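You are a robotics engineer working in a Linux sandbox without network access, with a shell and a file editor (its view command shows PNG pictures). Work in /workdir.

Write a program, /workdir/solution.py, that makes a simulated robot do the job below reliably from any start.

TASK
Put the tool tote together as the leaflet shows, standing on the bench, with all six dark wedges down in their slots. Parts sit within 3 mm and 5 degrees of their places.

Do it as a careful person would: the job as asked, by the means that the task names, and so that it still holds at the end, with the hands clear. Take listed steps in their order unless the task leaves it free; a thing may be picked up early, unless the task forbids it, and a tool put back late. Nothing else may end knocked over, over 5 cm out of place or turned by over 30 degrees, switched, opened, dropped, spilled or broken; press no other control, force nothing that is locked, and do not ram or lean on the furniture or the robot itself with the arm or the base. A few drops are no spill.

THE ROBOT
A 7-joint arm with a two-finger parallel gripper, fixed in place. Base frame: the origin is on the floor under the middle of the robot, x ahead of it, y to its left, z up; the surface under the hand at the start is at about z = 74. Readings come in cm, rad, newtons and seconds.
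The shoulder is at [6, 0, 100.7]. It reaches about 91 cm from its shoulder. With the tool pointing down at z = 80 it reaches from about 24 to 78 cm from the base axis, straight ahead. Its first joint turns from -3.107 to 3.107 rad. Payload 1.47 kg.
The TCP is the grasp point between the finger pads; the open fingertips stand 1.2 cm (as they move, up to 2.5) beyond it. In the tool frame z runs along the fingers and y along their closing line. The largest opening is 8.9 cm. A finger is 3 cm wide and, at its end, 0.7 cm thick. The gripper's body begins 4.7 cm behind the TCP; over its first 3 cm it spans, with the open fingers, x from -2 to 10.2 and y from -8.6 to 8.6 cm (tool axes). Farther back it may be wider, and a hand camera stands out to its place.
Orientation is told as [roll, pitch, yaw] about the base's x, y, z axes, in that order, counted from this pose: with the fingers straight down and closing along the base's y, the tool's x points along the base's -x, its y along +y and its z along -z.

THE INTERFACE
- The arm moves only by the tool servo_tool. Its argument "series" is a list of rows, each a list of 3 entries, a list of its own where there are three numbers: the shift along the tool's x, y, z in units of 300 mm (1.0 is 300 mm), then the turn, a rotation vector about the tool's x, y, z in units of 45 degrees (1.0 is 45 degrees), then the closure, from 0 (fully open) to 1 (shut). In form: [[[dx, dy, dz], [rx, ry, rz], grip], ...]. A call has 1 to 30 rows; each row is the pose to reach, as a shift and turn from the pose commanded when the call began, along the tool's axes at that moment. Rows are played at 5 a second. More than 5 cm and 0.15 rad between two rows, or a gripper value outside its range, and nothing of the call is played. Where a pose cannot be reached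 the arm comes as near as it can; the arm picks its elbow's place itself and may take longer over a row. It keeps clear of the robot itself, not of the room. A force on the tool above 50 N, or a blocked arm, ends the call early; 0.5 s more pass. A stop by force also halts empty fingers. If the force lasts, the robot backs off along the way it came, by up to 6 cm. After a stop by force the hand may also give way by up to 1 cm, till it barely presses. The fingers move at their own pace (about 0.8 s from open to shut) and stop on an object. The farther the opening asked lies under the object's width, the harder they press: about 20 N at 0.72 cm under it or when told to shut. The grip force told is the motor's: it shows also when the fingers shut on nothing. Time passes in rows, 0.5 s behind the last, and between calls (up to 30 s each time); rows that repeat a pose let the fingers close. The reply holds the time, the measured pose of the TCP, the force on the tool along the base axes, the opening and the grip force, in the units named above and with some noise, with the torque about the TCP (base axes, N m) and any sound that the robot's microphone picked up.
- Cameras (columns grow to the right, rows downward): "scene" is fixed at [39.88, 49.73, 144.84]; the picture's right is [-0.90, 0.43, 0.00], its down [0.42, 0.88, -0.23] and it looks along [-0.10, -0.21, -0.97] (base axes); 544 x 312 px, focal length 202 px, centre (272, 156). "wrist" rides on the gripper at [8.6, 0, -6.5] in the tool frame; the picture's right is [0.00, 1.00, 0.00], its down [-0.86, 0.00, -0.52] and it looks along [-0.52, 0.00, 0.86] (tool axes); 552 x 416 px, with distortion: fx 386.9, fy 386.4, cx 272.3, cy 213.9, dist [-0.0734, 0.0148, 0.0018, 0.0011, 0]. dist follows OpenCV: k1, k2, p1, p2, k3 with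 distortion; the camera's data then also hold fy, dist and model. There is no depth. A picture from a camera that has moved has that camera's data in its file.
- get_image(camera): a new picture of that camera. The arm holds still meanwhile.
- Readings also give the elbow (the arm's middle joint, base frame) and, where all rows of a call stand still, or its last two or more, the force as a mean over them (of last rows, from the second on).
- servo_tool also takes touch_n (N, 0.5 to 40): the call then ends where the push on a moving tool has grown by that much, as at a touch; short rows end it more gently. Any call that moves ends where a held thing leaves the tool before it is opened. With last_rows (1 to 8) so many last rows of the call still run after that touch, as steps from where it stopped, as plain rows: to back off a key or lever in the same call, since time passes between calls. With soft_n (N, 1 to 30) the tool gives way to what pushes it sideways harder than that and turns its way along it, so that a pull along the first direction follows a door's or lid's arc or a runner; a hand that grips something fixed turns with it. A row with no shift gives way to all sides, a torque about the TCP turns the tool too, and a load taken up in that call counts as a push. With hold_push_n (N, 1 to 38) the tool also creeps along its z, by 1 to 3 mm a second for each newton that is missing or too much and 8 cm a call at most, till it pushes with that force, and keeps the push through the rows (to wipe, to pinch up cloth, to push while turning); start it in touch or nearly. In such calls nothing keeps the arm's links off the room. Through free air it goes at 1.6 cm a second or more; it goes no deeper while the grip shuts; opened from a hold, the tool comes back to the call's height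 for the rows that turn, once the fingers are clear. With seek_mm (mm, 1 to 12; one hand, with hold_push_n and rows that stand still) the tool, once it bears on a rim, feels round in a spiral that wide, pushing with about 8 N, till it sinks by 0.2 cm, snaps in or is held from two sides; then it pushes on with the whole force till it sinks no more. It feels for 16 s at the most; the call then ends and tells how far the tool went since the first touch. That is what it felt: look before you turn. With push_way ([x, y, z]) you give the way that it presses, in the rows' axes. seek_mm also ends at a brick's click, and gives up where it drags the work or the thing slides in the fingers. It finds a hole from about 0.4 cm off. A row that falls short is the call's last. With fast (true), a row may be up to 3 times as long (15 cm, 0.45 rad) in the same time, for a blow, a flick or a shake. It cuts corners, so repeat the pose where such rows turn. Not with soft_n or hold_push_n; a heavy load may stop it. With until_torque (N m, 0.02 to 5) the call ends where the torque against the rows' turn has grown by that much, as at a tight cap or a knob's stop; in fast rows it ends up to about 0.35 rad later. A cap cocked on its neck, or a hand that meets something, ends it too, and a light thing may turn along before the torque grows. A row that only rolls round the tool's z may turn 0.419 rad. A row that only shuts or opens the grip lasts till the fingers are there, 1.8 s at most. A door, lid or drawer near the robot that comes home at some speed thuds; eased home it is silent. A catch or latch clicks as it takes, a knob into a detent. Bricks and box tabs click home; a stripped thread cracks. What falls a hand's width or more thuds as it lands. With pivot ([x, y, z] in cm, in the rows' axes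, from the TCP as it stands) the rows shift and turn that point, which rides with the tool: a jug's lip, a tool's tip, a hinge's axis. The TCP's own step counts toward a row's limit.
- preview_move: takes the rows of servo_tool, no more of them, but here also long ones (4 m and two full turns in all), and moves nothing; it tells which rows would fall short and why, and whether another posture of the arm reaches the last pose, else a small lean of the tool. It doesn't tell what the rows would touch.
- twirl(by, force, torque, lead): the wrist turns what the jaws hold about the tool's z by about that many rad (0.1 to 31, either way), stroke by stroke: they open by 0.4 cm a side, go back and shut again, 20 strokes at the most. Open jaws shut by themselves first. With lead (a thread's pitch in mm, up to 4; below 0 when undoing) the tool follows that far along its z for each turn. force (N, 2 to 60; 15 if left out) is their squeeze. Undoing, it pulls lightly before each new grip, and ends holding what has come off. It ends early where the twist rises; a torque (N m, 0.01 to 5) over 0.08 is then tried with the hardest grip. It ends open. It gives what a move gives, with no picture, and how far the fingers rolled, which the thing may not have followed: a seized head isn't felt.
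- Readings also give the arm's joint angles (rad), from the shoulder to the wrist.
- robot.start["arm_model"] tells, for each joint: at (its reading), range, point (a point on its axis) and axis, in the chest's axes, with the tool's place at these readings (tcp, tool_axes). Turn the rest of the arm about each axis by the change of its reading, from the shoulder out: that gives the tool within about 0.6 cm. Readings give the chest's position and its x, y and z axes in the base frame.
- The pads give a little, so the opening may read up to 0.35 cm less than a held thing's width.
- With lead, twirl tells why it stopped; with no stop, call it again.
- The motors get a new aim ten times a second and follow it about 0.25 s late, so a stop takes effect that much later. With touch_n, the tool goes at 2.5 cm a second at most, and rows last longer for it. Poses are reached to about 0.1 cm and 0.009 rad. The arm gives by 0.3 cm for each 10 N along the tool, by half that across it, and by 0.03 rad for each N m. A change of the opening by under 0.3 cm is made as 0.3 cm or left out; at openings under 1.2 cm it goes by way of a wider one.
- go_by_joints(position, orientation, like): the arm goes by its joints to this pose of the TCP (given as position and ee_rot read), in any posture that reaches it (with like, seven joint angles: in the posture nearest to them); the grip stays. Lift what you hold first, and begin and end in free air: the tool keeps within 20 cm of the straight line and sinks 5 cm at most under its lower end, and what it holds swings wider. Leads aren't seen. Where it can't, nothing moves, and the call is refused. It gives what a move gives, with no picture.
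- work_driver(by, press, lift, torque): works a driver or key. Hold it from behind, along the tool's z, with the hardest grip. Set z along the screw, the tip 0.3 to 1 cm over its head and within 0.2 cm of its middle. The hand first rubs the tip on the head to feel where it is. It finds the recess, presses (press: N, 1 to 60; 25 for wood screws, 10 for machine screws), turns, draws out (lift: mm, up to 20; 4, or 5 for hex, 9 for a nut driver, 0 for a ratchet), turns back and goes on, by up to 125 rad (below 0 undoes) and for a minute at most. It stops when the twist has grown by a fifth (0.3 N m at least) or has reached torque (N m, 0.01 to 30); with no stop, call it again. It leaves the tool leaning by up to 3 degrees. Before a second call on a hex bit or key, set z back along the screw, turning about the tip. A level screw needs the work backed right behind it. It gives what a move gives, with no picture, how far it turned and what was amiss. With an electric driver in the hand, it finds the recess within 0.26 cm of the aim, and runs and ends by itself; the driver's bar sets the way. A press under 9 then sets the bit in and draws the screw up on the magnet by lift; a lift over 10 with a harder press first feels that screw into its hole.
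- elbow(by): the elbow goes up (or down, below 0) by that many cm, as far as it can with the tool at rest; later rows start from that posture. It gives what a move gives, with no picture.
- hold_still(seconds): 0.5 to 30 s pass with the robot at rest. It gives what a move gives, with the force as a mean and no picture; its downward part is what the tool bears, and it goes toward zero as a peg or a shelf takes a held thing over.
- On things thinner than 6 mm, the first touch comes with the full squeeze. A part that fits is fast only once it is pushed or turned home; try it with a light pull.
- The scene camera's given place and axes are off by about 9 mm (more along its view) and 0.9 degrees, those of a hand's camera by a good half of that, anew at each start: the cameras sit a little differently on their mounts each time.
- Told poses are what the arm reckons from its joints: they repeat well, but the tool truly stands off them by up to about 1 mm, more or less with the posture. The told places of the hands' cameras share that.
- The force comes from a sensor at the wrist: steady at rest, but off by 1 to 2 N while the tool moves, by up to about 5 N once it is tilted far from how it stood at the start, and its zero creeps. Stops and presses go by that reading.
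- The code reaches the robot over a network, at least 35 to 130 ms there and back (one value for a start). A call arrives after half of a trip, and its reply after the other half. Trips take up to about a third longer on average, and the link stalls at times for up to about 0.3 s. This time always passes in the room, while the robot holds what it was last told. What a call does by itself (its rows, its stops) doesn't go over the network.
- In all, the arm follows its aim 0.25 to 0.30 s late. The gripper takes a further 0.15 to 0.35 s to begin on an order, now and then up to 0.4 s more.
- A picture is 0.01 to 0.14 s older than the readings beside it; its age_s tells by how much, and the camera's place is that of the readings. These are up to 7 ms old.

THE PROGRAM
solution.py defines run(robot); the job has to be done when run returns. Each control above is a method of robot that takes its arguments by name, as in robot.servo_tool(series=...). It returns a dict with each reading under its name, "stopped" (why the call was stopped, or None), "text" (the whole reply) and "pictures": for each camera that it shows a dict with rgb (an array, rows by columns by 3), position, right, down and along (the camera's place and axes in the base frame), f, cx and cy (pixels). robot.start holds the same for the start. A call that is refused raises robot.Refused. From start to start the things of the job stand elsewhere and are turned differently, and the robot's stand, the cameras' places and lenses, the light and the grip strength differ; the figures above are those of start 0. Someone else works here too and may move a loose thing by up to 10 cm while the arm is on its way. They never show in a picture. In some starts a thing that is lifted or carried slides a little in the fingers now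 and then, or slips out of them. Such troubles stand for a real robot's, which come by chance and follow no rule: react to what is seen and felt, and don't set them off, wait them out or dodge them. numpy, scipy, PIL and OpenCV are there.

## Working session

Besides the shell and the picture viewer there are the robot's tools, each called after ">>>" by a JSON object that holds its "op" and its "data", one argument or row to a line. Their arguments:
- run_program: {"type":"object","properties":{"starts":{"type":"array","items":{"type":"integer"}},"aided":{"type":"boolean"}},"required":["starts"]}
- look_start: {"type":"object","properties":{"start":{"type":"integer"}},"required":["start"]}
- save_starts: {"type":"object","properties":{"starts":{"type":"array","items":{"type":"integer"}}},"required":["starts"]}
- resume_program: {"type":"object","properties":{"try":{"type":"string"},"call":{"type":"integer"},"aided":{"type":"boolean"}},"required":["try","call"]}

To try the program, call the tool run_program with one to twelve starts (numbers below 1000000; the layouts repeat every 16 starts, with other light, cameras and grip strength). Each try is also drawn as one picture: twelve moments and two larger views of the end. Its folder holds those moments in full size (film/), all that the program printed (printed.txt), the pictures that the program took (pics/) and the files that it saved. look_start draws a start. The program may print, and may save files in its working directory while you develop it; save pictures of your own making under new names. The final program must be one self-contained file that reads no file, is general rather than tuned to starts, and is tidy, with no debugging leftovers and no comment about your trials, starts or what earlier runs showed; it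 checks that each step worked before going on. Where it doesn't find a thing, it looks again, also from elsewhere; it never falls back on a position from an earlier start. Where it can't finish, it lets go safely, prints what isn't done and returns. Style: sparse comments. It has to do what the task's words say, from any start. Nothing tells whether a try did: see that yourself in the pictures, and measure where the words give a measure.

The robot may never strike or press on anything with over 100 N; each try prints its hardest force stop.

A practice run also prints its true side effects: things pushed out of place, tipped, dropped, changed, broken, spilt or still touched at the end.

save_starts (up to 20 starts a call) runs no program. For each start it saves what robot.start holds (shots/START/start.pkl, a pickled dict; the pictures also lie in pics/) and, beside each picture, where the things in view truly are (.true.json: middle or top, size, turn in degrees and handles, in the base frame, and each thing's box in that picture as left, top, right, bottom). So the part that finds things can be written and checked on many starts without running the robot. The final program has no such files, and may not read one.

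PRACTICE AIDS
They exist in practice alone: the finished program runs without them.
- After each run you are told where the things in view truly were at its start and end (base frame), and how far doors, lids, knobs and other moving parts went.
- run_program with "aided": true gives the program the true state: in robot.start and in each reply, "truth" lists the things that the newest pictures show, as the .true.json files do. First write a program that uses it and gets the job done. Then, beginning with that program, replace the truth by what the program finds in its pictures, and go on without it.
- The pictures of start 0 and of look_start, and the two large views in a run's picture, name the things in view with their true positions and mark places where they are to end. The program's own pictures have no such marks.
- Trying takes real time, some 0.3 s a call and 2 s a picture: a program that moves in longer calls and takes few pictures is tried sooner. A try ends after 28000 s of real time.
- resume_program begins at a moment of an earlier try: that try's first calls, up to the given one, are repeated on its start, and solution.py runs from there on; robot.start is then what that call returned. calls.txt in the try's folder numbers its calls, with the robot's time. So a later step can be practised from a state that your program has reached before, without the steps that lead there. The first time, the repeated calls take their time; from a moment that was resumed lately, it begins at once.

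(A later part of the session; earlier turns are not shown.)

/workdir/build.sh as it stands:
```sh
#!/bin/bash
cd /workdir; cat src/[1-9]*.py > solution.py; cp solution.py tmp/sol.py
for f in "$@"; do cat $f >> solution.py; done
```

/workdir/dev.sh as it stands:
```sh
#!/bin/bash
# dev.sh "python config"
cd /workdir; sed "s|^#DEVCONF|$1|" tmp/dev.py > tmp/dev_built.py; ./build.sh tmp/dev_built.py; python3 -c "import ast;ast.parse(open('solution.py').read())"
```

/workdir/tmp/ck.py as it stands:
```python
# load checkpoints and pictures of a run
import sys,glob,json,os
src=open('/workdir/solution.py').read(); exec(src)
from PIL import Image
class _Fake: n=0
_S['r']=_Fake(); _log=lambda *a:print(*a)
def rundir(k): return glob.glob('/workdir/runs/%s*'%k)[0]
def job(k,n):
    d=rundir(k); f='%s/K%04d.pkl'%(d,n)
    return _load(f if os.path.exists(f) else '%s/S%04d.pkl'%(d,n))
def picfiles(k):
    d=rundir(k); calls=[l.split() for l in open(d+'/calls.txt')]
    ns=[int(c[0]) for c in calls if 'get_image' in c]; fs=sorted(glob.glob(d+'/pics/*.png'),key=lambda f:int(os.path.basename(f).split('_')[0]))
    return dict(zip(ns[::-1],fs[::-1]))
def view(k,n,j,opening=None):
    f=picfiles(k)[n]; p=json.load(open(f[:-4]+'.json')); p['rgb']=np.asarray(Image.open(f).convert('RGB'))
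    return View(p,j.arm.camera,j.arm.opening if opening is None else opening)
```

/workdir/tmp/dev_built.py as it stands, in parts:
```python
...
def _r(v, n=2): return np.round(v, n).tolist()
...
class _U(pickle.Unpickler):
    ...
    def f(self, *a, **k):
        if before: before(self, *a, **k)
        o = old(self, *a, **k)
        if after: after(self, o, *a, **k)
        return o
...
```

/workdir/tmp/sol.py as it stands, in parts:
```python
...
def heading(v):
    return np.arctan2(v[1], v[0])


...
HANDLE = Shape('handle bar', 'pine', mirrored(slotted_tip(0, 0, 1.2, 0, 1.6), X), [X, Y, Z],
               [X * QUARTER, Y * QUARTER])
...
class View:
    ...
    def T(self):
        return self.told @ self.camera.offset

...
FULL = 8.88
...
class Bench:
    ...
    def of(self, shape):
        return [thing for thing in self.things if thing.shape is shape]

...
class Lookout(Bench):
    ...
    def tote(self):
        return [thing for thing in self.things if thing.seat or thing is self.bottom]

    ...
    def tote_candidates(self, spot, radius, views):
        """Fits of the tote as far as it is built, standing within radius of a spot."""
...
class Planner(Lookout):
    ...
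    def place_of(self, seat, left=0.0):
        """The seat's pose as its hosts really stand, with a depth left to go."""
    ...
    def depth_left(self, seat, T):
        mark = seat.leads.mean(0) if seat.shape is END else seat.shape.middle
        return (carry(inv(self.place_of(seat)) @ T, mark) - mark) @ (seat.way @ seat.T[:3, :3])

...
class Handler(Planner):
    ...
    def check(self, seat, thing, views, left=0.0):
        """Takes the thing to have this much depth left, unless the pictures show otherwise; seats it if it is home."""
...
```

View /workdir/tmp/v.png

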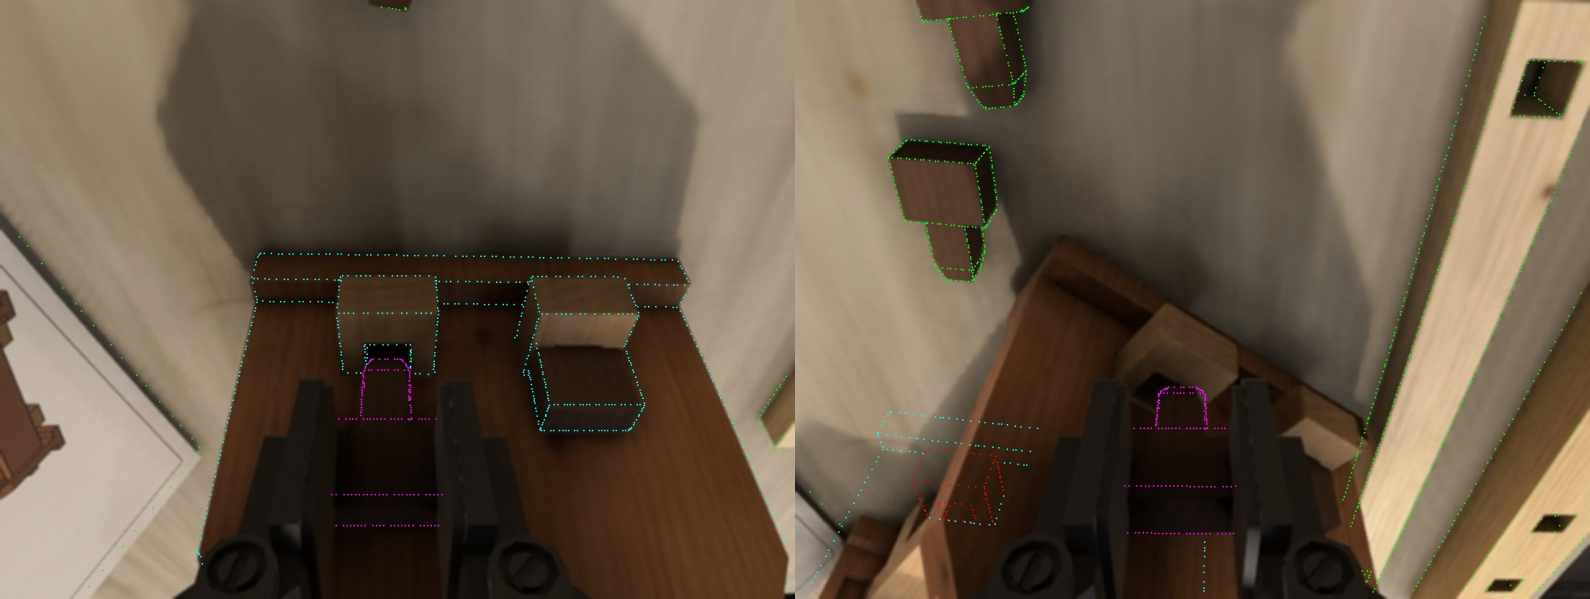

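```bash
cd /workdir && export OMP_NUM_THREADS=1 && grep -n "find bottom" runs/025_*/log.txt; cat > tmp/a11.py <<'E'
exec(open('tmp/ck.py').read())
def test(run,nj,lo,hi,radius=15):
    j=job(run,nj); ns=[n for n in sorted(picfiles(run)) if lo<=n<=hi]
    vs=[view(run,n,j,FULL if not j.held else None) for n in ns]; t=time.time()
    fits=j.tote_candidates(j.bottom.middle,radius,vs)
    print(run,ns,len(j.tote()),'t %.1f'%(time.time()-t),[(_r(f.score),int(f.count),_r(f.T[:3,3],1),_r(heading(f.T[:,0]))) for f in fits],'was',_r(j.bottom.T[:3,3],1),_r(heading(j.bottom.T[:,0])))
test('025_start216',470,486,495); test('025_start216',470,470,485);test('025_start216',459,459,459);test('025_start216',455,455,455)
test('025_start214',618,619,628); test('025_start214',618,619,628,28); test('025_start214',618,619,636,28); test('025_start214',601,601,601,25)
E
python3 tmp/a11.py; grep -h "bottom" runs/025_start214/*.txt | head; ls runs/025_start214 | grep -v "^[KLS]0"
```

```text
runs/025_start212/log.txt:588:1434 find bottom [45.1, 35.2, 76.0]
runs/025_start214/log.txt:267: 618 find bottom [46.8, 5.7, 75.9]
runs/025_start214/log.txt:277: 691 find bottom [46.8, 5.7, 75.9]
runs/025_start215/log.txt:177: 396 find bottom [48.8, 42.9, 75.9]
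runs/025_start216/log.txt:123: 277 find bottom [51.5, 41.0, 75.9]
runs/025_start216/log.txt:163: 346 find bottom [49.4, 43.8, 75.9]
runs/025_start216/log.txt:201: 406 find bottom [46.9, 47.0, 75.9]
runs/025_start216/log.txt:244: 485 find bottom [45.9, 47.9, 75.9]
runs/025_start217/log.txt:93: 228 find bottom [53.1, -9.3, 75.9]
runs/025_start217/log.txt:113: 258 find bottom [53.5, -9.9, 75.9]
025_start216 [487, 491, 495] 5 t 2.5 [(0.65, 1072, [50.6, 41.4, 73.9], 1.65), (0.04, 1399, [48.5, 47.3, 73.9], 2.26), (0.43, 669, [48.4, 62.9, 74.0], 1.7), (0.06, 1196, [44.1, 40.7, 73.9], 1.94)] was [46.0, 48.0, 73.9] 2.25
025_start216 [470, 473, 477, 481, 485] 5 t 3.0 [(0.63, 1407, [50.6, 41.5, 74.0], 1.65), (0.08, 1270, [45.2, 46.0, 73.9], 2.14), (0.05, 1205, [52.7, 35.1, 73.9], 2.0), (0.1, 1271, [50.2, 47.1, 73.9], 1.6)] was [46.0, 48.0, 73.9] 2.25
025_start216 [459] 5 t 1.0 [(0.1, 154, [54.3, 40.1, 73.9], 1.92), (0.12, 265, [47.4, 33.7, 73.9], -3.09), (0.11, 127, [47.5, 38.1, 73.9], 2.68), (0.1, 92, [52.2, 46.7, 73.9], 1.59)] was [46.0, 48.0, 73.9] 2.25
025_start216 [455] 5 t 1.0 [(0.1, 177, [42.4, 39.7, 73.9], 2.99), (0.02, 342, [49.6, 40.2, 73.9], 2.92), (0.05, 407, [53.7, 46.4, 73.9], 1.42), (0.07, 155, [47.0, 47.2, 73.9], 1.64)] was [46.0, 48.0, 73.9] 2.25
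025_start214 [622, 625, 628] 10 t 2.9 [(0.11, 1113, [35.4, 14.3, 73.9], 0.83), (0.23, 947, [40.1, 19.6, 73.9], 0.93), (0.06, 1743, [37.9, 8.7, 73.9], 1.26), (0.34, 798, [43.5, 23.1, 73.9], 0.86)] was [46.8, 5.7, 73.9] 1.53
025_start214 [622, 625, 628] 10 t 3.0 [(0.11, 1113, [35.4, 14.3, 73.9], 0.83), (0.15, 914, [40.1, 19.7, 73.9], 0.94), (0.68, 775, [42.8, 23.3, 73.9], 0.93), (0.06, 1743, [37.9, 8.7, 73.9], 1.26)] was [46.8, 5.7, 73.9] 1.53
025_start214 [622, 625, 628, 631, 633, 636] 10 t 5.2 [(0.64, 1609, [42.8, 23.3, 73.9], 0.93), (0.19, 2071, [38.7, 17.9, 73.9], 0.93), (0.17, 2076, [46.7, 20.5, 73.9], 0.96), (0.11, 2091, [35.3, 14.2, 73.9], 0.84)] was [46.8, 5.7, 73.9] 1.53
025_start214 [601] 10 t 1.4 [(0.08, 510, [42.9, 4.6, 73.9], 0.76), (0.03, 615, [43.8, 13.2, 73.9], 2.32), (0.15, 310, [39.8, 11.6, 73.9], 1.91), (0.03, 130, [36.2, 1.5, 73.9], 0.33)] was [46.8, 5.7, 73.9] 1.53
 601 look held 0.63/78 d[0.87, -0.01, 2.51] r[0.0, -0.125, -0.002] left 2.39 miss [[-4.7, -5.0, 6.7], [-4.4, -4.2, -6.4]] rot [0.122, -0.001, 0.003] tote 0.04/399 [46.82, 5.72, 73.87]  ['bottom']
 603 look held 0.86/120 d[0.96, -0.01, 3.01] r[-0.003, -0.025, 0.002] left 4.29 miss [[0.9, -8.0, -8.4], [0.7, -6.6, 8.9]] rot [-0.162, 0.003, -0.002] tote 0.04/480 [46.82, 5.72, 73.87]  ['bottom']
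 604 look held 0.86/120 d[0.96, -0.01, 3.01] r[-0.003, -0.025, 0.003] left 4.29 miss [[0.9, -8.1, -8.4], [0.7, -6.7, 8.9]] rot [-0.162, 0.003, -0.002] tote 0.04/479 [46.82, 5.72, 73.87]  ['bottom']
 608 look held 0.59/118 d[2.42, -0.01, 0.33] r[-0.001, -0.302, 0.001] left 1.15 miss [[181.9, 0.1, 15.5], [185.6, 4.3, -14.0]] rot [0.279, 0.005, 0.036] tote 0.03/106 [46.82, 5.72, 73.87]  ['bottom']
 618 look  tote 0.04/153 [46.82, 5.72, 73.87]  ['bottom', 'divider']
 618 find bottom [46.8, 5.7, 75.9]
 691 TROUBLE a bottom is not to be seen
 691 find bottom [46.8, 5.7, 75.9]
 765 TROUBLE a bottom is not to be seen
Trying again: a bottom is not to be seen.
calls.txt
film
film.png
log.txt
pics
printed.txt
solution.py
```

```bash
cd /workdir && export OMP_NUM_THREADS=1 && for s in 210 211 213 217 218 219 220 221; do echo == $s; grep -n -A9 " push " runs/025_start$s/log.txt | cut -c1-120 | grep -v force | head -24; done
```

```text
== 210
319: 717 push 2.97
320- 722 look  bar left 2.98 tote 0.79/144 [46.19, 48.04, 73.94] [-0.0, 0.0] 
321- 725 look  bar left -0.32 tote 0.77/271 [46.21, 48.02, 73.96] [0.0, 0.0] 
322- 726 look  bar left -0.32 tote 0.77/282 [46.22, 48.03, 73.96] [0.0, 0.0] 
323- 726 check False False [0.28, 0.11, -0.11] [0.023, -0.01, -0.015]
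324- 727 == next handle bar done 10 clock 1377.3 cpu 184
325: 727 push 0.32
326- 731 look  bar left 0.14 tote 0.80/314 [46.28, 48.11, 73.95] [0.0, 0.0] 
327- 734 look  bar left -0.03 tote 0.83/318 [46.28, 48.08, 73.97] [0.0, 0.0] 
328- 735 look  bar left -0.03 tote 0.84/342 [46.28, 48.08, 73.97] [0.0, 0.0] 
329- 735 check False False [0.43, 0.37, -0.01] [0.007, 0.029, -0.002]
330- 736 == next handle bar done 10 clock 1392.5 cpu 187
331: 736 push 0.47
332- 739 look  bar left 0.49 tote 0.83/274 [46.29, 48.06, 73.95] [-0.0, -0.0] 
333- 742 look  bar left -0.00 tote 0.83/336 [46.28, 48.05, 73.95] [-0.0, 0.0] 
334- 743 look  bar left -0.00 tote 0.84/336 [46.28, 48.05, 73.94] [-0.0, -0.0] 
335- 743 check True False [-0.01, -0.02, 0.0] [-0.0, -0.0, 0.001]
336- 744 == next wedge done 11 clock 1402.6 cpu 189
337- 744 take wedge [25.2, 64.6, 76.0] G [1.2, 0.0, 4.35] tilt 0.0 w 2.4 goal 0.7
338- 747 look  tote 0.75/15 [46.28, 48.05, 73.93] [-0.0, -0.0] 
339- 750 look held 0.74/52 d[-0.1, -0.01, -0.01] r[0.001, -0.001, 0.0] tote 0.00/0 [46.28, 48.05, 73.93] [0.0, 0.0] 
340- 750   opening 2.39
== 211
376: 806 push 3.0
377- 810 look  bar left 2.96 tote 0.76/200 [50.84, 37.56, 73.88] [-0.0, 0.0] 
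378- 813 look  bar left -0.29 tote 0.70/324 [50.84, 37.65, 73.88] [-0.0, 0.0] 
379- 814 look  bar left -0.31 tote 0.71/309 [50.86, 37.67, 73.9] [0.0, 0.0] 
380- 814 check False False [-0.25, 0.03, -0.01] [-0.001, 0.005, 0.007]
381- 815 == next handle bar done 10 clock 1512.8 cpu 210
382: 815 push 0.27
383- 819 look  bar left 0.19 tote 0.69/317 [50.93, 37.59, 73.9] [0.0, 0.0] 
384- 822 look  bar left -0.20 tote 0.73/351 [50.9, 37.62, 73.93] [0.0, -0.0] 
385- 823 look  bar left -0.20 tote 0.72/353 [50.88, 37.61, 73.92] [0.0, -0.0] 
386- 823 check False False [0.17, 0.02, -0.0] [0.0, -0.004, 0.0]
387- 824 == next handle bar done 10 clock 1529.6 cpu 214
388: 824 push 0.16
389- 828 look  bar left 0.54 tote 0.73/308 [50.85, 37.63, 73.88] [-0.0, 0.0] 
391- 831 look  bar left 0.42 tote 0.76/278 [50.88, 37.64, 73.9] [0.0, 0.0] 
392- 834 look  bar left -0.03 tote 0.76/320 [50.88, 37.63, 73.92] [-0.0, 0.0] 
393- 835 look  bar left -0.04 tote 0.75/320 [50.87, 37.64, 73.92] [0.0, 0.0] 
394- 835 check False False [-0.04, 0.32, -0.23] [0.013, 0.006, 0.002]
395- 836 == next handle bar done 10 clock 1548.0 cpu 217
396: 836 push 0.05
397- 840 look  bar left -0.09 tote 0.72/337 [50.87, 37.58, 73.92] [0.0, 0.0] 
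398- 841 look  bar left -0.11 tote 0.72/341 [50.87, 37.57, 73.91] [0.0, 0.0] 
399- 841 check True False [0.11, 0.01, 0.0] [-0.0, 0.0, -0.001]
400- 842 == next wedge done 11 clock 1560.9 cpu 220
== 213
313: 666 push 3.0
314- 670 look  bar left 2.93 tote 0.74/233 [45.62, 28.8, 73.86] [0.0, -0.0] 
315- 673 look  bar left -0.33 tote 0.75/352 [45.61, 28.79, 73.81] [-0.0, -0.0] 
316- 674 look  bar left -0.33 tote 0.76/364 [45.6, 28.83, 73.84] [-0.0, -0.0] 
317- 674 check False False [0.31, 0.22, -0.22] [0.025, -0.005, -0.01]
318- 675 == next handle bar done 10 clock 1254.6 cpu 171
319: 675 push 0.33
320- 679 look  bar left 0.13 tote 0.81/323 [45.59, 28.88, 73.81] [0.0, -0.0] 
321- 682 look  bar left -0.61 tote 0.81/401 [45.64, 28.92, 73.83] [0.0, -0.0] 
322- 683 look  bar left -0.61 tote 0.82/401 [45.62, 28.87, 73.81] [0.0, -0.0] 
323- 683 check False False [-0.59, 0.28, -0.24] [0.018, 0.005, 0.002]
324- 684 == next handle bar done 10 clock 1269.6 cpu 174
325: 684 push 0.62
326- 688 look  bar left 0.45 tote 0.74/342 [45.66, 28.77, 73.84] [-0.0, -0.0] 
327- 691 look  bar left -0.22 tote 0.73/360 [45.63, 28.79, 73.82] [0.0, -0.0] 
328- 692 look  bar left -0.22 tote 0.72/372 [45.64, 28.79, 73.83] [-0.0, -0.0] 
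329- 692 check False False [0.25, 0.32, -0.29] [0.028, 0.004, 0.002]
330- 693 == next handle bar done 10 clock 1289.2 cpu 181
331: 693 push 0.22
333- 697 TROUBLE stopped on the way
334- 697 == next handle bar done 10 clock 1298.8 cpu 181
335: 697 push 0.22
336- 700 look  bar left 0.21 tote 0.86/396 [45.64, 28.84, 73.82] [0.0, -0.0] 
338- 703 look  bar left 0.54 tote 0.85/329 [45.64, 28.85, 73.8] [-0.0, -0.0] 
== 217
387: 798 push 2.9
388- 802 look  bar left 2.81 tote 0.79/215 [53.92, -11.59, 73.9] [0.0, 0.0] 
389- 805 look  bar left -0.32 tote 0.81/348 [53.93, -11.6, 73.9] [-0.0, 0.0] 
390- 806 look  bar left -0.33 tote 0.80/338 [53.92, -11.6, 73.9] [0.0, 0.0] 
391- 806 check False False [-0.33, 0.45, -0.24] [0.018, 0.005, -0.014]
392- 807 == next handle bar done 10 clock 1665.4 cpu 245
393: 807 push 0.34
394- 812 look  bar left 0.18 tote 0.75/290 [53.8, -11.6, 73.91] [-0.0, 0.0] 
395- 815 look  bar left -0.70 tote 0.76/335 [53.79, -11.61, 73.9] [-0.0, 0.0] 
396- 816 look  bar left -0.71 tote 0.76/333 [53.79, -11.6, 73.89] [-0.0, 0.0] 
397- 816 check False False [0.71, -0.24, -0.34] [-0.037, 0.004, -0.001]
398- 817 == next handle bar done 10 clock 1685.9 cpu 249
399: 817 push 0.71
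400- 822 look  bar left 0.54 tote 0.82/300 [53.92, -11.58, 73.92] [0.0, -0.0] 
401- 825 look  bar left -0.74 tote 0.80/336 [53.9, -11.59, 73.91] [-0.0, 0.0] 
402- 826 look  bar left -0.74 tote 0.80/336 [53.91, -11.59, 73.9] [-0.0, -0.0] 
403- 826 check False False [-0.73, 0.47, -0.27] [0.019, 0.002, -0.017]
404- 827 == next handle bar done 10 clock 1704.9 cpu 251
405: 827 push 0.74
406- 832 look  bar left 0.62 tote 0.80/275 [53.76, -11.6, 73.91] [0.0, 0.0] 
407- 835 look  bar left -0.13 tote 0.77/325 [53.78, -11.62, 73.9] [0.0, 0.0] 
408- 836 look  bar left -0.13 tote 0.77/323 [53.78, -11.63, 73.91] [0.0, 0.0] 
409- 836 check False False [0.77, -0.13, -0.2] [-0.028, -0.003, 0.007]
410- 837 == next handle bar done 10 clock 1723.9 cpu 254
== 218
436: 894 push 2.96
437- 899 look  bar left 2.96 tote 0.81/173 [39.42, 40.12, 73.82] [0.0, 0.001] 
438- 902 look  bar left 0.35 tote 0.83/284 [39.44, 40.13, 73.87] [0.0, 0.0] 
439- 905 look  bar left -0.67 tote 0.85/330 [39.42, 40.15, 73.85] [0.0, 0.0] 
440- 906 look  bar left -0.68 tote 0.85/330 [39.44, 40.14, 73.85] [0.0, 0.0] 
441- 906 check False False [-0.63, 0.25, 0.05] [0.001, 0.018, -0.007]
442- 907 == next handle bar done 10 clock 1871.0 cpu 288
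443: 907 push 0.68
444- 912 look  bar left 0.71 tote 0.91/361 [39.49, 40.11, 73.88] [-0.0, -0.0] 
445- 915 look  bar left 0.04 tote 0.88/367 [39.48, 40.09, 73.9] [-0.0, 0.0] 
446- 916 look  bar left 0.06 tote 0.88/370 [39.49, 40.09, 73.89] [-0.0, -0.0] 
447- 916 check True False [0.03, 0.0, 0.0] [-0.0, 0.0, -0.004]
448- 917 == next wedge done 11 clock 1887.9 cpu 289
449- 917 take wedge [40.9, 11.8, 75.9] G [1.2, 0.0, 4.35] tilt 0.0 w 2.4 goal 0.7
450- 921 look  tote 0.28/3 [39.49, 40.09, 73.78] [0.0, 0.0] 
451- 924 look held 0.74/56 d[-0.05, -0.01, 0.01] r[0.0, -0.001, -0.0] tote 0.00/0 [39.49, 40.09, 73.78] [0.0, 0.0] 
452- 924   opening 2.39
== 219
322: 654 push 2.95
323- 658 look  bar left 2.87 tote 0.68/219 [41.3, 33.03, 73.94] [-0.0, -0.002] 
324- 661 look  bar left 0.45 tote 0.73/339 [41.32, 33.02, 73.92] [-0.0, -0.002] 
325- 664 look  bar left 0.01 tote 0.71/350 [41.28, 33.0, 73.91] [-0.0, -0.001] 
326- 665 look  bar left 0.02 tote 0.71/349 [41.3, 32.97, 73.91] [0.0, -0.001] 
327- 665 check False False [-0.59, 0.17, -0.02] [-0.003, 0.012, -0.004]
328- 666 == next handle bar done 10 clock 1241.8 cpu 187
329: 666 push 0.65
330- 670 look  bar left 0.56 tote 0.78/338 [41.25, 32.95, 73.9] [0.0, 0.0] 
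331- 673 look  bar left -0.03 tote 0.76/355 [41.29, 32.94, 73.9] [0.0, -0.0] 
332- 674 look  bar left -0.03 tote 0.77/355 [41.28, 32.94, 73.9] [0.0, 0.0] 
333- 674 check True False [0.13, -0.01, 0.0] [0.0, 0.0, 0.004]
334- 675 == next wedge done 11 clock 1257.5 cpu 189
335- 675 take wedge [21.8, 20.3, 76.0] G [1.2, 0.0, 4.35] tilt 0.0 w 2.4 goal 0.7
336- 678 look  tote 0.00/0 [41.28, 32.94, 73.88] [0.0, 0.0] 
337- 681 look held 0.81/124 d[0.05, 0.02, 0.02] r[-0.001, -0.003, 0.0] tote 0.00/0 [41.28, 32.94, 73.88] [-0.0, -0.0] 
338- 681   opening 2.39
== 220
258: 580 push 3.05
259- 584 look  bar left 3.01 tote 0.74/184 [44.81, 36.85, 73.94] [0.0, -0.0] 
260- 587 look  bar left -0.31 tote 0.76/309 [44.81, 36.83, 73.94] [0.0, -0.0] 
261- 588 look  bar left -0.31 tote 0.76/290 [44.81, 36.83, 73.93] [0.0, 0.0] 
262- 588 check False False [0.22, 0.23, -0.19] [0.017, -0.005, -0.008]
263- 589 == next handle bar done 10 clock 1113.4 cpu 161
264: 589 push 0.31
265- 593 look  bar left 0.31 tote 0.78/321 [44.83, 36.81, 73.93] [0.0, 0.0] 
266- 596 look  bar left 0.01 tote 0.76/365 [44.83, 36.81, 73.92] [0.0, 0.0] 
267- 597 look  bar left 0.00 tote 0.77/355 [44.84, 36.8, 73.92] [0.0, 0.0] 
268- 597 check False False [-0.73, 0.33, -0.26] [0.023, -0.0, 0.0]
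269- 598 == next handle bar done 10 clock 1127.8 cpu 163
270: 598 push 0.69
271- 602 look  bar left 0.57 tote 0.78/267 [44.82, 36.78, 73.94] [0.0, 0.0] 
272- 605 look  bar left -0.29 tote 0.78/309 [44.81, 36.8, 73.93] [0.0, 0.0] 
273- 606 look  bar left -0.30 tote 0.77/310 [44.82, 36.8, 73.94] [0.0, 0.0] 
274- 606 check False False [0.66, 0.29, -0.26] [0.019, -0.001, -0.005]
275- 607 == next handle bar done 10 clock 1142.6 cpu 165
276: 607 push 0.68
277- 611 look  bar left 0.72 tote 0.81/298 [44.85, 36.77, 73.92] [-0.0, 0.0] 
278- 614 look  bar left -0.00 tote 0.78/353 [44.84, 36.76, 73.94] [-0.0, 0.0] 
279- 615 look  bar left -0.01 tote 0.78/354 [44.83, 36.76, 73.94] [-0.0, -0.0] 
280- 615 check False False [0.47, 0.29, -0.22] [0.016, 0.007, 0.003]
281- 616 == next handle bar done 10 clock 1157.3 cpu 167
== 221
327: 694 push 3.01
328- 698 look  bar left 2.98 tote 0.74/190 [46.83, 32.5, 73.93] [0.0, -0.0] 
329- 701 look  bar left -0.38 tote 0.75/301 [46.8, 32.52, 73.95] [0.0, -0.0] 
330- 702 look  bar left -0.38 tote 0.74/299 [46.8, 32.53, 73.94] [0.0, 0.0] 
331- 702 check False False [0.36, 0.19, -0.19] [0.024, -0.006, -0.01]
332- 703 == next handle bar done 10 clock 1271.4 cpu 173
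333: 703 push 0.38
334- 707 look  bar left 0.27 tote 0.73/316 [46.86, 32.54, 73.94] [0.0, 0.001] 
335- 710 look  bar left -0.63 tote 0.74/363 [46.86, 32.54, 73.94] [0.0, 0.0] 
336- 711 look  bar left -0.64 tote 0.75/364 [46.87, 32.54, 73.94] [0.0, 0.0] 
337- 711 check False False [-0.64, 0.33, -0.25] [0.002, 0.002, -0.002]
338- 712 == next handle bar done 10 clock 1291.4 cpu 181
339: 712 push 0.64
340- 716 look  bar left 0.54 tote 0.78/288 [46.8, 32.5, 73.91] [0.001, 0.0] 
341- 719 look  bar left -0.11 tote 0.74/308 [46.81, 32.52, 73.95] [0.0, -0.0] 
342- 720 look  bar left -0.13 tote 0.74/309 [46.81, 32.52, 73.95] [0.0, -0.0] 
343- 720 check False False [0.19, 0.29, -0.29] [0.021, 0.001, -0.002]
344- 721 == next handle bar done 10 clock 1309.7 cpu 186
345: 721 push 0.21
346- 725 look  bar left 0.21 tote 0.76/338 [46.87, 32.56, 73.95] [0.0, 0.001] 
348- 728 look  bar left 0.22 tote 0.74/321 [46.86, 32.53, 73.93] [0.0, 0.0] 
350- 731 look  bar left 0.22 tote 0.74/325 [46.85, 32.53, 73.93] [-0.0, 0.0] 
351- 734 look  bar left -0.04 tote 0.75/382 [46.85, 32.55, 73.95] [0.0, 0.0] 
352- 735 look  bar left -0.03 tote 0.74/378 [46.86, 32.54, 73.96] [0.0, 0.0] 
```

```bash
cd /workdir && export OMP_NUM_THREADS=1 && ./build.sh && cd tmp && ls -la sol.py && cd .. && (PYTHONPATH=tmp timeout 550 python3 tmp/t10.py 0 1 2 3 4 5 6 7 > tmp/o1.txt 2>&1 & PYTHONPATH=tmp timeout 550 python3 tmp/t10.py 8 9 10 11 12 13 14 15 > tmp/o2.txt 2>&1; wait); cat tmp/o1.txt tmp/o2.txt; ./dev.sh "MAX_TROUBLE=7"
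```

```text
-rw-r--r-- 1 agent agent 123648 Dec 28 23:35 sol.py
Traceback (most recent call last):
  File "/workdir/tmp/t10.py", line 2, in <module>
    from sol import *
  File "/workdir/tmp/sol.py", line 10, in <module>
    import cv2
ModuleNotFoundError: No module named 'cv2'
Traceback (most recent call last):
  File "/workdir/tmp/t10.py", line 2, in <module>
    from sol import *
  File "/workdir/tmp/sol.py", line 10, in <module>
    import cv2
ModuleNotFoundError: No module named 'cv2'
```

```bash
cd /workdir && export OMP_NUM_THREADS=1 && cat > tmp/a12.py <<'E'
exec(open('tmp/ck.py').read())
import re
for s in sys.argv[1:]:
    run='025_start'+s; out=[]; on=False
    for l in open(rundir(run)+'/log.txt'):
        w=l.split()
        if len(w)>1 and w[1]=='push': on=True
        if on and len(w)>1 and w[1]=='take': break
        if on and 'bar left' in l:
            n=int(w[0]); j=job(run,n); v=view(run,n,j); seat=j.steps[4][0]; bar=j.of(HANDLE)[0]
            old=j.depth_left(seat,bar.T); res=[]
            for e in (old,old+0.7,old-0.7):
                bar.T=j.place_of(seat,e); j.check(seat,bar,[v],e); res.append(_r(j.depth_left(seat,bar.T))); seat.thing=bar.seat=None
            out.append('%d: %.2f>%s'%(n,old,res))
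            if len(out)>9: break
    print(s,'; '.join(out),flush=True)
E
(python3 tmp/a12.py 210 211 213 217 > tmp/o1.txt & python3 tmp/a12.py 218 219 220 221 > tmp/o2.txt; wait); cat tmp/o1.txt tmp/o2.txt
```

```text
check False False [-3.05, 0.01, 0.0] [0.0, 0.0, -0.003]
check False False [-4.22, 0.12, -0.08] [0.031, -0.014, -0.023]
check False False [-3.02, 0.01, 0.0] [0.0, 0.0, -0.003]
check False False [0.16, -0.0, 0.0] [-0.0, 0.0, -0.0]
check False False [0.15, -0.0, 0.0] [-0.0, 0.0, -0.0]
check False False [0.19, -0.0, 0.0] [-0.0, 0.0, -0.0]
check False False [0.17, -0.0, 0.0] [-0.0, 0.0, 0.0]
check False False [0.16, -0.0, 0.0] [-0.0, 0.0, 0.0]
check False False [-2.36, -0.0, 0.0] [-0.0, 0.0, 0.0]
check False False [0.14, -0.01, 0.0] [-0.0, 0.0, -0.0]
check False False [0.16, -0.01, 0.0] [-0.0, 0.0, -0.0]
check False False [0.16, -0.01, 0.0] [-0.0, 0.0, -0.0]
check False False [-0.7, -0.01, 0.0] [-0.0, 0.0, -0.001]
check False False [-0.66, -0.01, 0.0] [-0.0, 0.0, -0.001]
check False False [-0.67, -0.01, 0.0] [-0.0, 0.0, -0.001]
check False False [-0.69, -0.01, 0.0] [-0.0, 0.0, -0.0]
check False False [-0.69, -0.01, 0.0] [-0.0, 0.0, -0.0]
check False False [-0.71, -0.01, 0.0] [-0.0, 0.0, -0.0]
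check False False [-0.71, -0.01, 0.0] [0.0, -0.0, 0.0]
check False False [-0.7, -0.01, 0.0] [0.0, -0.0, 0.0]
check False False [-0.71, -0.01, 0.0] [0.0, -0.0, 0.0]
check False False [-0.65, -0.02, 0.0] [-0.0, 0.0, 0.0]
check False False [-0.66, -0.02, 0.0] [-0.0, 0.0, 0.0]
check False False [-0.69, -0.02, 0.0] [-0.0, 0.0, 0.0]
check False False [-0.65, -0.01, 0.0] [-0.0, -0.0, 0.0]
check False False [-0.66, -0.01, 0.0] [-0.0, -0.0, 0.0]
check False False [-0.69, -0.01, 0.0] [-0.0, -0.0, 0.0]
210 722: 2.98>[2.98, 4.16, 2.95]; 725: -0.32>[-0.22, -0.21, -0.25]; 726: -0.32>[-0.22, -0.21, 2.3]; 731: 0.14>[0.18, 0.2, 0.2]; 734: -0.03>[-0.68, -0.64, -0.64]; 735: -0.03>[-0.67, -0.68, -0.69]; 739: 0.49>[-0.69, -0.68, -0.69]; 742: -0.00>[-0.64, -0.65, -0.68]; 743: -0.00>[-0.65, -0.65, -0.68]
check False False [3.0, 0.01, -0.0] [-0.0, 0.0, 0.001]
check False False [3.03, 0.01, -0.0] [-0.0, 0.0, 0.001]
check False False [3.04, 0.01, -0.0] [-0.0, 0.0, 0.001]
check False False [-0.18, 0.01, 0.0] [-0.0, -0.0, 0.001]
check False False [-0.21, 0.01, 0.0] [-0.0, -0.0, 0.001]
check False False [-0.18, 0.01, 0.0] [-0.0, -0.0, 0.001]
check False False [-0.19, 0.01, 0.0] [0.0, -0.0, 0.001]
check False False [-0.23, 0.01, 0.0] [0.0, -0.0, 0.001]
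check False False [-0.2, 0.01, 0.0] [0.0, -0.0, 0.001]
check False False [-0.15, 0.01, 0.0] [-0.0, 0.0, 0.001]
check False False [-0.16, 0.01, 0.0] [-0.0, 0.0, 0.001]
check False False [-0.13, 0.01, 0.0] [-0.0, 0.0, 0.001]
check False False [0.68, 0.01, 0.0] [-0.0, -0.0, 0.001]
check False False [0.65, 0.01, 0.0] [-0.0, -0.0, 0.001]
check False False [0.67, 0.01, 0.0] [-0.0, -0.0, 0.001]
check False False [0.66, 0.01, 0.0] [0.0, -0.0, 0.001]
check False False [-1.9, 0.01, -0.0] [0.0, -0.0, 0.001]
check False False [0.66, 0.01, 0.0] [0.0, -0.0, 0.001]
check False False [0.65, 0.02, 0.0] [0.0, -0.0, 0.002]
check False False [0.61, 0.02, 0.0] [0.0, -0.0, 0.002]
check False False [0.65, 0.02, 0.0] [0.0, -0.0, 0.002]
check False False [0.46, 0.02, 0.0] [-0.0, -0.0, 0.002]
check False False [0.48, 0.02, 0.0] [-0.0, -0.0, 0.002]
check False False [0.51, 0.02, 0.0] [-0.0, -0.0, 0.002]
check True False [0.01, 0.02, 0.0] [-0.0, -0.0, 0.002]
check True False [0.02, 0.02, 0.0] [-0.0, -0.0, 0.002]
check True False [0.02, 0.02, 0.0] [-0.0, -0.0, 0.002]
check True False [0.02, 0.02, 0.0] [0.0, -0.0, 0.002]
check True False [0.03, 0.02, 0.0] [0.0, -0.0, 0.002]
check True False [0.03, 0.02, 0.0] [0.0, -0.0, 0.002]
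211 810: 2.96>[2.99, 3.01, 3.02]; 813: -0.29>[-0.2, -0.24, -0.21]; 814: -0.31>[-0.22, -0.26, -0.22]; 819: 0.19>[0.18, 0.19, 0.16]; 822: -0.20>[-0.66, -0.64, -0.66]; 823: -0.20>[-0.66, 1.9, -0.66]; 828: 0.54>[0.64, 0.61, 0.64]; 831: 0.42>[0.45, 0.47, 0.5]; 834: -0.03>[0.0, 0.01, 0.01]; 835: -0.04>[0.0, 0.01, 0.01]
check False False [-2.63, 0.01, 0.0] [-0.0, 0.0, -0.001]
check False False [-2.63, 0.01, 0.0] [-0.0, 0.0, -0.001]
check False False [-2.63, 0.01, 0.0] [-0.0, 0.0, -0.001]
check False False [0.23, 0.01, 0.0] [-0.0, -0.0, -0.0]
check False False [0.22, 0.01, 0.0] [-0.0, -0.0, -0.0]
check False False [0.23, 0.01, 0.0] [-0.0, -0.0, -0.0]
check False False [0.21, 0.0, 0.0] [-0.0, -0.0, 0.001]
check False False [0.2, 0.0, 0.0] [-0.0, -0.0, 0.001]
check False False [0.22, 0.0, 0.0] [-0.0, -0.0, 0.001]
check True False [0.15, 0.0, -0.0] [0.0, 0.0, 0.0]
check False False [0.16, 0.0, -0.0] [0.0, 0.0, 0.0]
check False False [0.18, 0.0, -0.0] [0.0, 0.0, 0.0]
check False False [-0.56, 0.0, 0.0] [-0.0, 0.0, -0.0]
check False False [-0.54, 0.0, 0.0] [-0.0, 0.0, -0.0]
check False False [-0.55, 0.0, 0.0] [-0.0, 0.0, -0.0]
check False False [-0.54, 0.0, 0.0] [0.0, 0.0, -0.0]
check False False [-0.52, 0.0, 0.0] [0.0, 0.0, -0.0]
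check False False [-0.53, 0.0, 0.0] [0.0, 0.0, -0.0]
check False False [-0.44, 0.01, 0.0] [-0.0, 0.0, -0.0]
check False False [-0.47, 0.01, 0.0] [-0.0, 0.0, -0.0]
check False False [-0.47, 0.01, 0.0] [-0.0, 0.0, -0.0]
check False False [0.7, 0.01, 0.0] [0.0, 0.0, -0.0]
check False False [0.7, 0.01, 0.0] [0.0, 0.0, -0.0]
check False False [0.7, 0.01, 0.0] [0.0, 0.0, -0.0]
check False False [0.71, 0.01, 0.0] [0.0, -0.0, 0.001]
check False False [0.7, 0.01, 0.0] [0.0, -0.0, 0.001]
check False False [0.69, 0.01, 0.0] [0.0, -0.0, 0.001]
check False False [0.63, -0.0, -0.0] [-0.0, 0.0, 0.0]
check False False [0.63, -0.0, -0.0] [-0.0, 0.0, 0.0]
check False False [0.64, -0.0, -0.0] [-0.0, 0.0, 0.0]
213 670: 2.93>[2.64, 2.64, 2.63]; 673: -0.33>[-0.24, -0.23, -0.24]; 674: -0.33>[-0.23, -0.22, -0.24]; 679: 0.13>[0.14, 0.16, 0.18]; 682: -0.61>[-0.58, -0.56, -0.58]; 683: -0.61>[-0.57, -0.56, -0.57]; 688: 0.45>[0.48, 0.5, 0.5]; 691: -0.22>[-0.67, -0.66, -0.66]; 692: -0.22>[-0.68, -0.67, -0.66]; 700: 0.21>[0.6, 0.59, 0.61]
check False False [2.91, 0.01, -0.0] [0.0, 0.0, 0.001]
check False False [2.88, 0.01, -0.0] [0.0, 0.0, 0.001]
check False False [2.88, 0.01, -0.0] [0.0, 0.0, 0.001]
check False False [-0.28, 0.0, 0.0] [0.0, -0.0, 0.001]
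check False False [-0.26, 0.0, 0.0] [0.0, -0.0, 0.001]
check False False [-0.29, 0.0, 0.0] [0.0, -0.0, 0.001]
check False False [-0.28, 0.0, 0.0] [-0.0, -0.0, 0.001]
check False False [-0.26, 0.0, 0.0] [-0.0, -0.0, 0.001]
check False False [-0.29, 0.0, 0.0] [-0.0, -0.0, 0.001]
check False False [-0.21, 0.01, -0.0] [-0.0, -0.0, -0.001]
check False False [-0.23, 0.01, -0.0] [-0.0, -0.0, -0.001]
check False False [-0.23, 0.01, -0.0] [-0.0, -0.0, -0.001]
check False False [0.66, 0.01, -0.0] [-0.0, -0.0, -0.002]
check False False [0.65, 0.01, -0.0] [-0.0, -0.0, -0.002]
check False False [-1.19, 0.01, -0.0] [-0.0, -0.0, -0.002]
check False False [0.61, 0.01, -0.0] [-0.0, -0.0, -0.002]
check False False [0.65, 0.01, -0.0] [-0.0, -0.0, -0.002]
check False False [-1.19, 0.01, -0.0] [-0.0, -0.0, -0.002]
check False False [0.63, 0.01, 0.0] [-0.0, -0.0, -0.002]
check False False [0.65, 0.01, 0.0] [-0.0, -0.0, -0.002]
check False False [0.63, 0.01, 0.0] [-0.0, -0.0, -0.002]
check False False [-0.66, 0.01, 0.0] [-0.0, -0.0, -0.002]
check False False [-0.69, 0.01, 0.0] [-0.0, -0.0, -0.002]
check False False [-0.7, 0.01, 0.0] [-0.0, -0.0, -0.002]
check False False [-0.69, 0.01, 0.0] [-0.0, -0.0, -0.002]
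check False False [-0.66, 0.01, 0.0] [-0.0, -0.0, -0.002]
check False False [-0.7, 0.01, 0.0] [-0.0, -0.0, -0.002]
check False False [-0.64, 0.01, 0.0] [0.0, 0.0, -0.002]
check False False [-0.67, 0.01, 0.0] [0.0, 0.0, -0.002]
check False False [-0.65, 0.01, 0.0] [0.0, 0.0, -0.002]
217 802: 2.81>[2.9, 2.87, 2.87]; 805: -0.32>[-0.29, -0.27, -0.3]; 806: -0.33>[-0.29, -0.27, -0.3]; 812: 0.18>[0.22, 0.24, 0.24]; 815: -0.70>[-0.65, -0.65, 1.19]; 816: -0.71>[-0.6, -0.64, 1.19]; 822: 0.54>[0.63, 0.64, 0.62]; 825: -0.74>[-0.67, -0.7, -0.71]; 826: -0.74>[-0.7, -0.67, -0.7]; 832: 0.62>[0.65, 0.67, 0.66]
check False False [2.92, -0.02, -0.0] [-0.0, 0.0, -0.004]
check False False [2.95, -0.02, -0.0] [-0.0, 0.0, -0.004]
check False False [2.95, -0.02, -0.0] [-0.0, 0.0, -0.004]
check False False [-0.21, -0.01, 0.0] [0.0, 0.0, -0.003]
check False False [-0.24, -0.01, 0.0] [0.0, 0.0, -0.003]
check False False [-0.21, -0.01, 0.0] [0.0, 0.0, -0.003]
check False False [-0.61, -0.01, 0.0] [0.0, 0.0, -0.002]
check False False [-0.57, -0.01, 0.0] [0.0, 0.0, -0.002]
check False False [-0.58, -0.01, 0.0] [0.0, 0.0, -0.002]
check False False [-0.6, -0.0, 0.0] [-0.0, 0.0, -0.002]
check False False [-0.57, -0.0, 0.0] [-0.0, 0.0, -0.002]
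check False False [-0.58, -0.0, 0.0] [-0.0, 0.0, -0.002]
check False False [-0.54, -0.0, 0.0] [-0.0, 0.0, -0.002]
check False False [-0.56, -0.0, 0.0] [-0.0, 0.0, -0.002]
check False False [-0.55, -0.0, 0.0] [-0.0, 0.0, -0.002]
check False False [1.42, -0.01, 0.0] [-0.0, 0.0, -0.002]
check True False [0.14, -0.01, 0.0] [-0.0, 0.0, -0.002]
check False False [1.42, -0.01, 0.0] [-0.0, 0.0, -0.002]
check True False [0.12, -0.0, 0.0] [0.0, 0.0, -0.002]
check True False [0.14, -0.0, 0.0] [0.0, 0.0, -0.002]
check True False [0.14, -0.0, 0.0] [0.0, 0.0, -0.002]
218 899: 2.96>[2.89, 2.92, 2.92]; 902: 0.35>[-0.25, -0.28, -0.25]; 905: -0.67>[-0.66, -0.62, -0.63]; 906: -0.68>[-0.66, -0.63, -0.64]; 912: 0.71>[0.6, 0.62, 0.61]; 915: 0.04>[-1.36, -0.08, -1.37]; 916: 0.06>[-0.06, -0.08, -0.08]
check False False [2.93, -0.01, 0.0] [0.0, -0.0, 0.001]
check False False [2.97, -0.01, 0.0] [0.0, -0.0, 0.001]
check False False [2.97, -0.01, 0.0] [0.0, -0.0, 0.001]
check False False [-0.09, -0.01, -0.0] [-0.0, -0.0, 0.001]
check True False [-0.09, -0.01, -0.0] [-0.0, -0.0, 0.001]
check False False [-0.14, -0.01, -0.0] [-0.0, -0.0, 0.001]
check False False [-0.59, -0.01, -0.0] [-0.0, -0.0, 0.002]
check False False [-0.59, -0.01, -0.0] [-0.0, -0.0, 0.002]
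check False False [-0.6, -0.01, -0.0] [-0.0, -0.0, 0.002]
check False False [-0.57, -0.01, -0.0] [0.0, 0.0, 0.002]
check False False [-0.56, -0.01, -0.0] [0.0, 0.0, 0.002]
check False False [-0.57, -0.01, -0.0] [0.0, 0.0, 0.002]
check False False [-0.53, -0.01, 0.0] [0.0, 0.0, 0.001]
check False False [-0.54, -0.01, 0.0] [0.0, 0.0, 0.001]
check False False [-0.56, -0.01, 0.0] [0.0, 0.0, 0.001]
check False False [0.66, -0.0, 0.0] [-0.0, 0.0, 0.001]
check False False [0.65, -0.0, 0.0] [-0.0, 0.0, 0.001]
check False False [0.67, -0.0, 0.0] [-0.0, 0.0, 0.001]
check False False [0.67, -0.0, 0.0] [-0.0, 0.0, 0.001]
check False False [0.64, -0.0, 0.0] [-0.0, 0.0, 0.001]
check False False [0.67, -0.0, 0.0] [-0.0, 0.0, 0.001]
219 658: 2.87>[2.88, 2.91, 2.91]; 661: 0.45>[-0.15, -0.15, -0.19]; 664: 0.01>[-0.65, -0.65, -0.65]; 665: 0.02>[-0.64, -0.63, -0.64]; 670: 0.56>[0.6, 0.62, 0.64]; 673: -0.03>[-0.58, -0.57, -0.6]; 674: -0.03>[-0.61, -0.57, -0.6]
check False False [-3.11, 0.03, 0.0] [-0.0, 0.0, 0.0]
check False False [-3.11, 0.03, 0.0] [-0.0, 0.0, 0.0]
check False False [-3.14, 0.03, 0.0] [-0.0, 0.0, 0.0]
check False False [0.12, 0.03, -0.0] [-0.0, -0.0, 0.0]
check False False [0.11, 0.03, -0.0] [-0.0, -0.0, 0.0]
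check False False [0.12, 0.03, -0.0] [-0.0, -0.0, 0.0]
check False False [0.12, 0.03, -0.0] [-0.0, -0.0, 0.001]
check False False [0.16, 0.03, -0.0] [-0.0, -0.0, 0.001]
check False False [0.12, 0.03, -0.0] [-0.0, -0.0, 0.001]
check False False [0.14, 0.02, 0.0] [0.0, 0.0, -0.0]
check False False [0.16, 0.02, 0.0] [0.0, 0.0, -0.0]
check False False [0.14, 0.02, 0.0] [0.0, 0.0, -0.0]
check False False [-0.69, 0.02, 0.0] [-0.0, 0.0, -0.001]
check False False [-0.68, 0.02, 0.0] [-0.0, 0.0, -0.001]
check False False [-0.65, 0.02, 0.0] [-0.0, 0.0, -0.001]
check False False [-0.67, 0.01, 0.0] [0.0, 0.0, -0.0]
check False False [-0.64, 0.01, 0.0] [0.0, 0.0, -0.0]
check False False [-0.68, 0.01, 0.0] [0.0, 0.0, -0.0]
check False False [-0.63, 0.01, 0.0] [0.0, 0.0, -0.0]
check False False [-0.65, 0.01, 0.0] [0.0, 0.0, -0.0]
check False False [-0.66, 0.01, 0.0] [0.0, 0.0, -0.0]
check False False [0.57, 0.01, -0.0] [-0.0, 0.0, -0.0]
check False False [0.58, 0.01, -0.0] [-0.0, 0.0, -0.0]
check False False [0.56, 0.01, -0.0] [-0.0, 0.0, -0.0]
check False False [0.55, 0.01, -0.0] [0.0, 0.0, -0.0]
check False False [0.59, 0.01, -0.0] [0.0, 0.0, -0.0]
check False False [0.56, 0.01, -0.0] [0.0, 0.0, -0.0]
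check False False [0.56, 0.01, 0.0] [0.0, -0.0, -0.0]
check False False [0.55, 0.01, 0.0] [0.0, -0.0, -0.0]
check False False [0.57, 0.01, 0.0] [0.0, -0.0, -0.0]
220 584: 3.01>[3.02, 3.01, 3.05]; 587: -0.31>[-0.21, -0.21, -0.22]; 588: -0.31>[-0.21, -0.25, -0.21]; 593: 0.31>[0.2, 0.23, 0.21]; 596: 0.01>[-0.64, -0.63, -0.6]; 597: 0.00>[-0.64, -0.6, -0.65]; 602: 0.57>[0.6, 0.62, 0.63]; 605: -0.29>[-0.6, -0.61, -0.59]; 606: -0.30>[-0.58, -0.61, -0.58]; 611: 0.72>[0.59, 0.58, 0.6]
check False False [-3.0, 0.01, -0.0] [0.0, -0.0, 0.0]
check False False [-4.19, 0.11, -0.11] [0.025, -0.015, -0.022]
check False False [-3.0, 0.01, -0.0] [0.0, -0.0, 0.0]
check False False [0.26, 0.01, -0.0] [-0.0, -0.0, 0.002]
check False False [0.26, 0.01, -0.0] [-0.0, -0.0, 0.002]
check False False [0.28, 0.01, -0.0] [-0.0, -0.0, 0.002]
check False False [0.25, 0.01, -0.0] [0.0, 0.0, 0.002]
check False False [0.25, 0.01, -0.0] [0.0, 0.0, 0.002]
check False False [0.28, 0.01, -0.0] [0.0, 0.0, 0.002]
check False False [0.26, 0.0, 0.0] [0.0, 0.0, 0.002]
check False False [0.28, 0.0, 0.0] [0.0, 0.0, 0.002]
check False False [0.28, 0.0, 0.0] [0.0, 0.0, 0.002]
check False False [-0.6, -0.0, 0.0] [-0.0, 0.0, 0.002]
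check False False [-0.58, -0.0, 0.0] [-0.0, 0.0, 0.002]
check False False [-0.59, -0.0, 0.0] [-0.0, 0.0, 0.002]
check False False [-0.6, -0.0, 0.0] [-0.0, 0.0, 0.002]
check False False [-0.58, -0.0, 0.0] [-0.0, 0.0, 0.002]
check False False [-0.6, -0.0, 0.0] [-0.0, 0.0, 0.002]
check False False [-0.56, 0.0, -0.0] [-0.0, 0.0, 0.001]
check False False [-0.55, 0.0, -0.0] [-0.0, 0.0, 0.001]
check False False [-0.56, 0.0, -0.0] [-0.0, 0.0, 0.001]
check False False [0.59, 0.0, -0.0] [0.0, -0.0, 0.001]
check False False [0.62, 0.0, -0.0] [0.0, -0.0, 0.001]
check False False [0.59, 0.0, -0.0] [0.0, -0.0, 0.001]
check False False [0.6, 0.0, -0.0] [-0.0, -0.0, 0.001]
check False False [0.58, 0.0, -0.0] [-0.0, -0.0, 0.001]
check False False [0.59, 0.0, -0.0] [-0.0, -0.0, 0.001]
check False False [0.6, -0.01, -0.0] [0.0, 0.0, 0.0]
check False False [0.58, -0.01, -0.0] [0.0, 0.0, 0.0]
check False False [0.61, -0.01, -0.0] [0.0, 0.0, 0.0]
221 698: 2.98>[2.99, 4.19, 2.99]; 701: -0.38>[-0.28, -0.28, -0.3]; 702: -0.38>[-0.28, -0.27, -0.3]; 707: 0.27>[0.27, 0.29, 0.29]; 710: -0.63>[-0.6, -0.58, -0.59]; 711: -0.64>[-0.6, -0.58, -0.6]; 716: 0.54>[0.55, 0.54, 0.55]; 719: -0.11>[-0.61, -0.64, -0.61]; 720: -0.13>[-0.62, -0.6, -0.61]; 725: 0.21>[0.6, 0.59, 0.62]
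```

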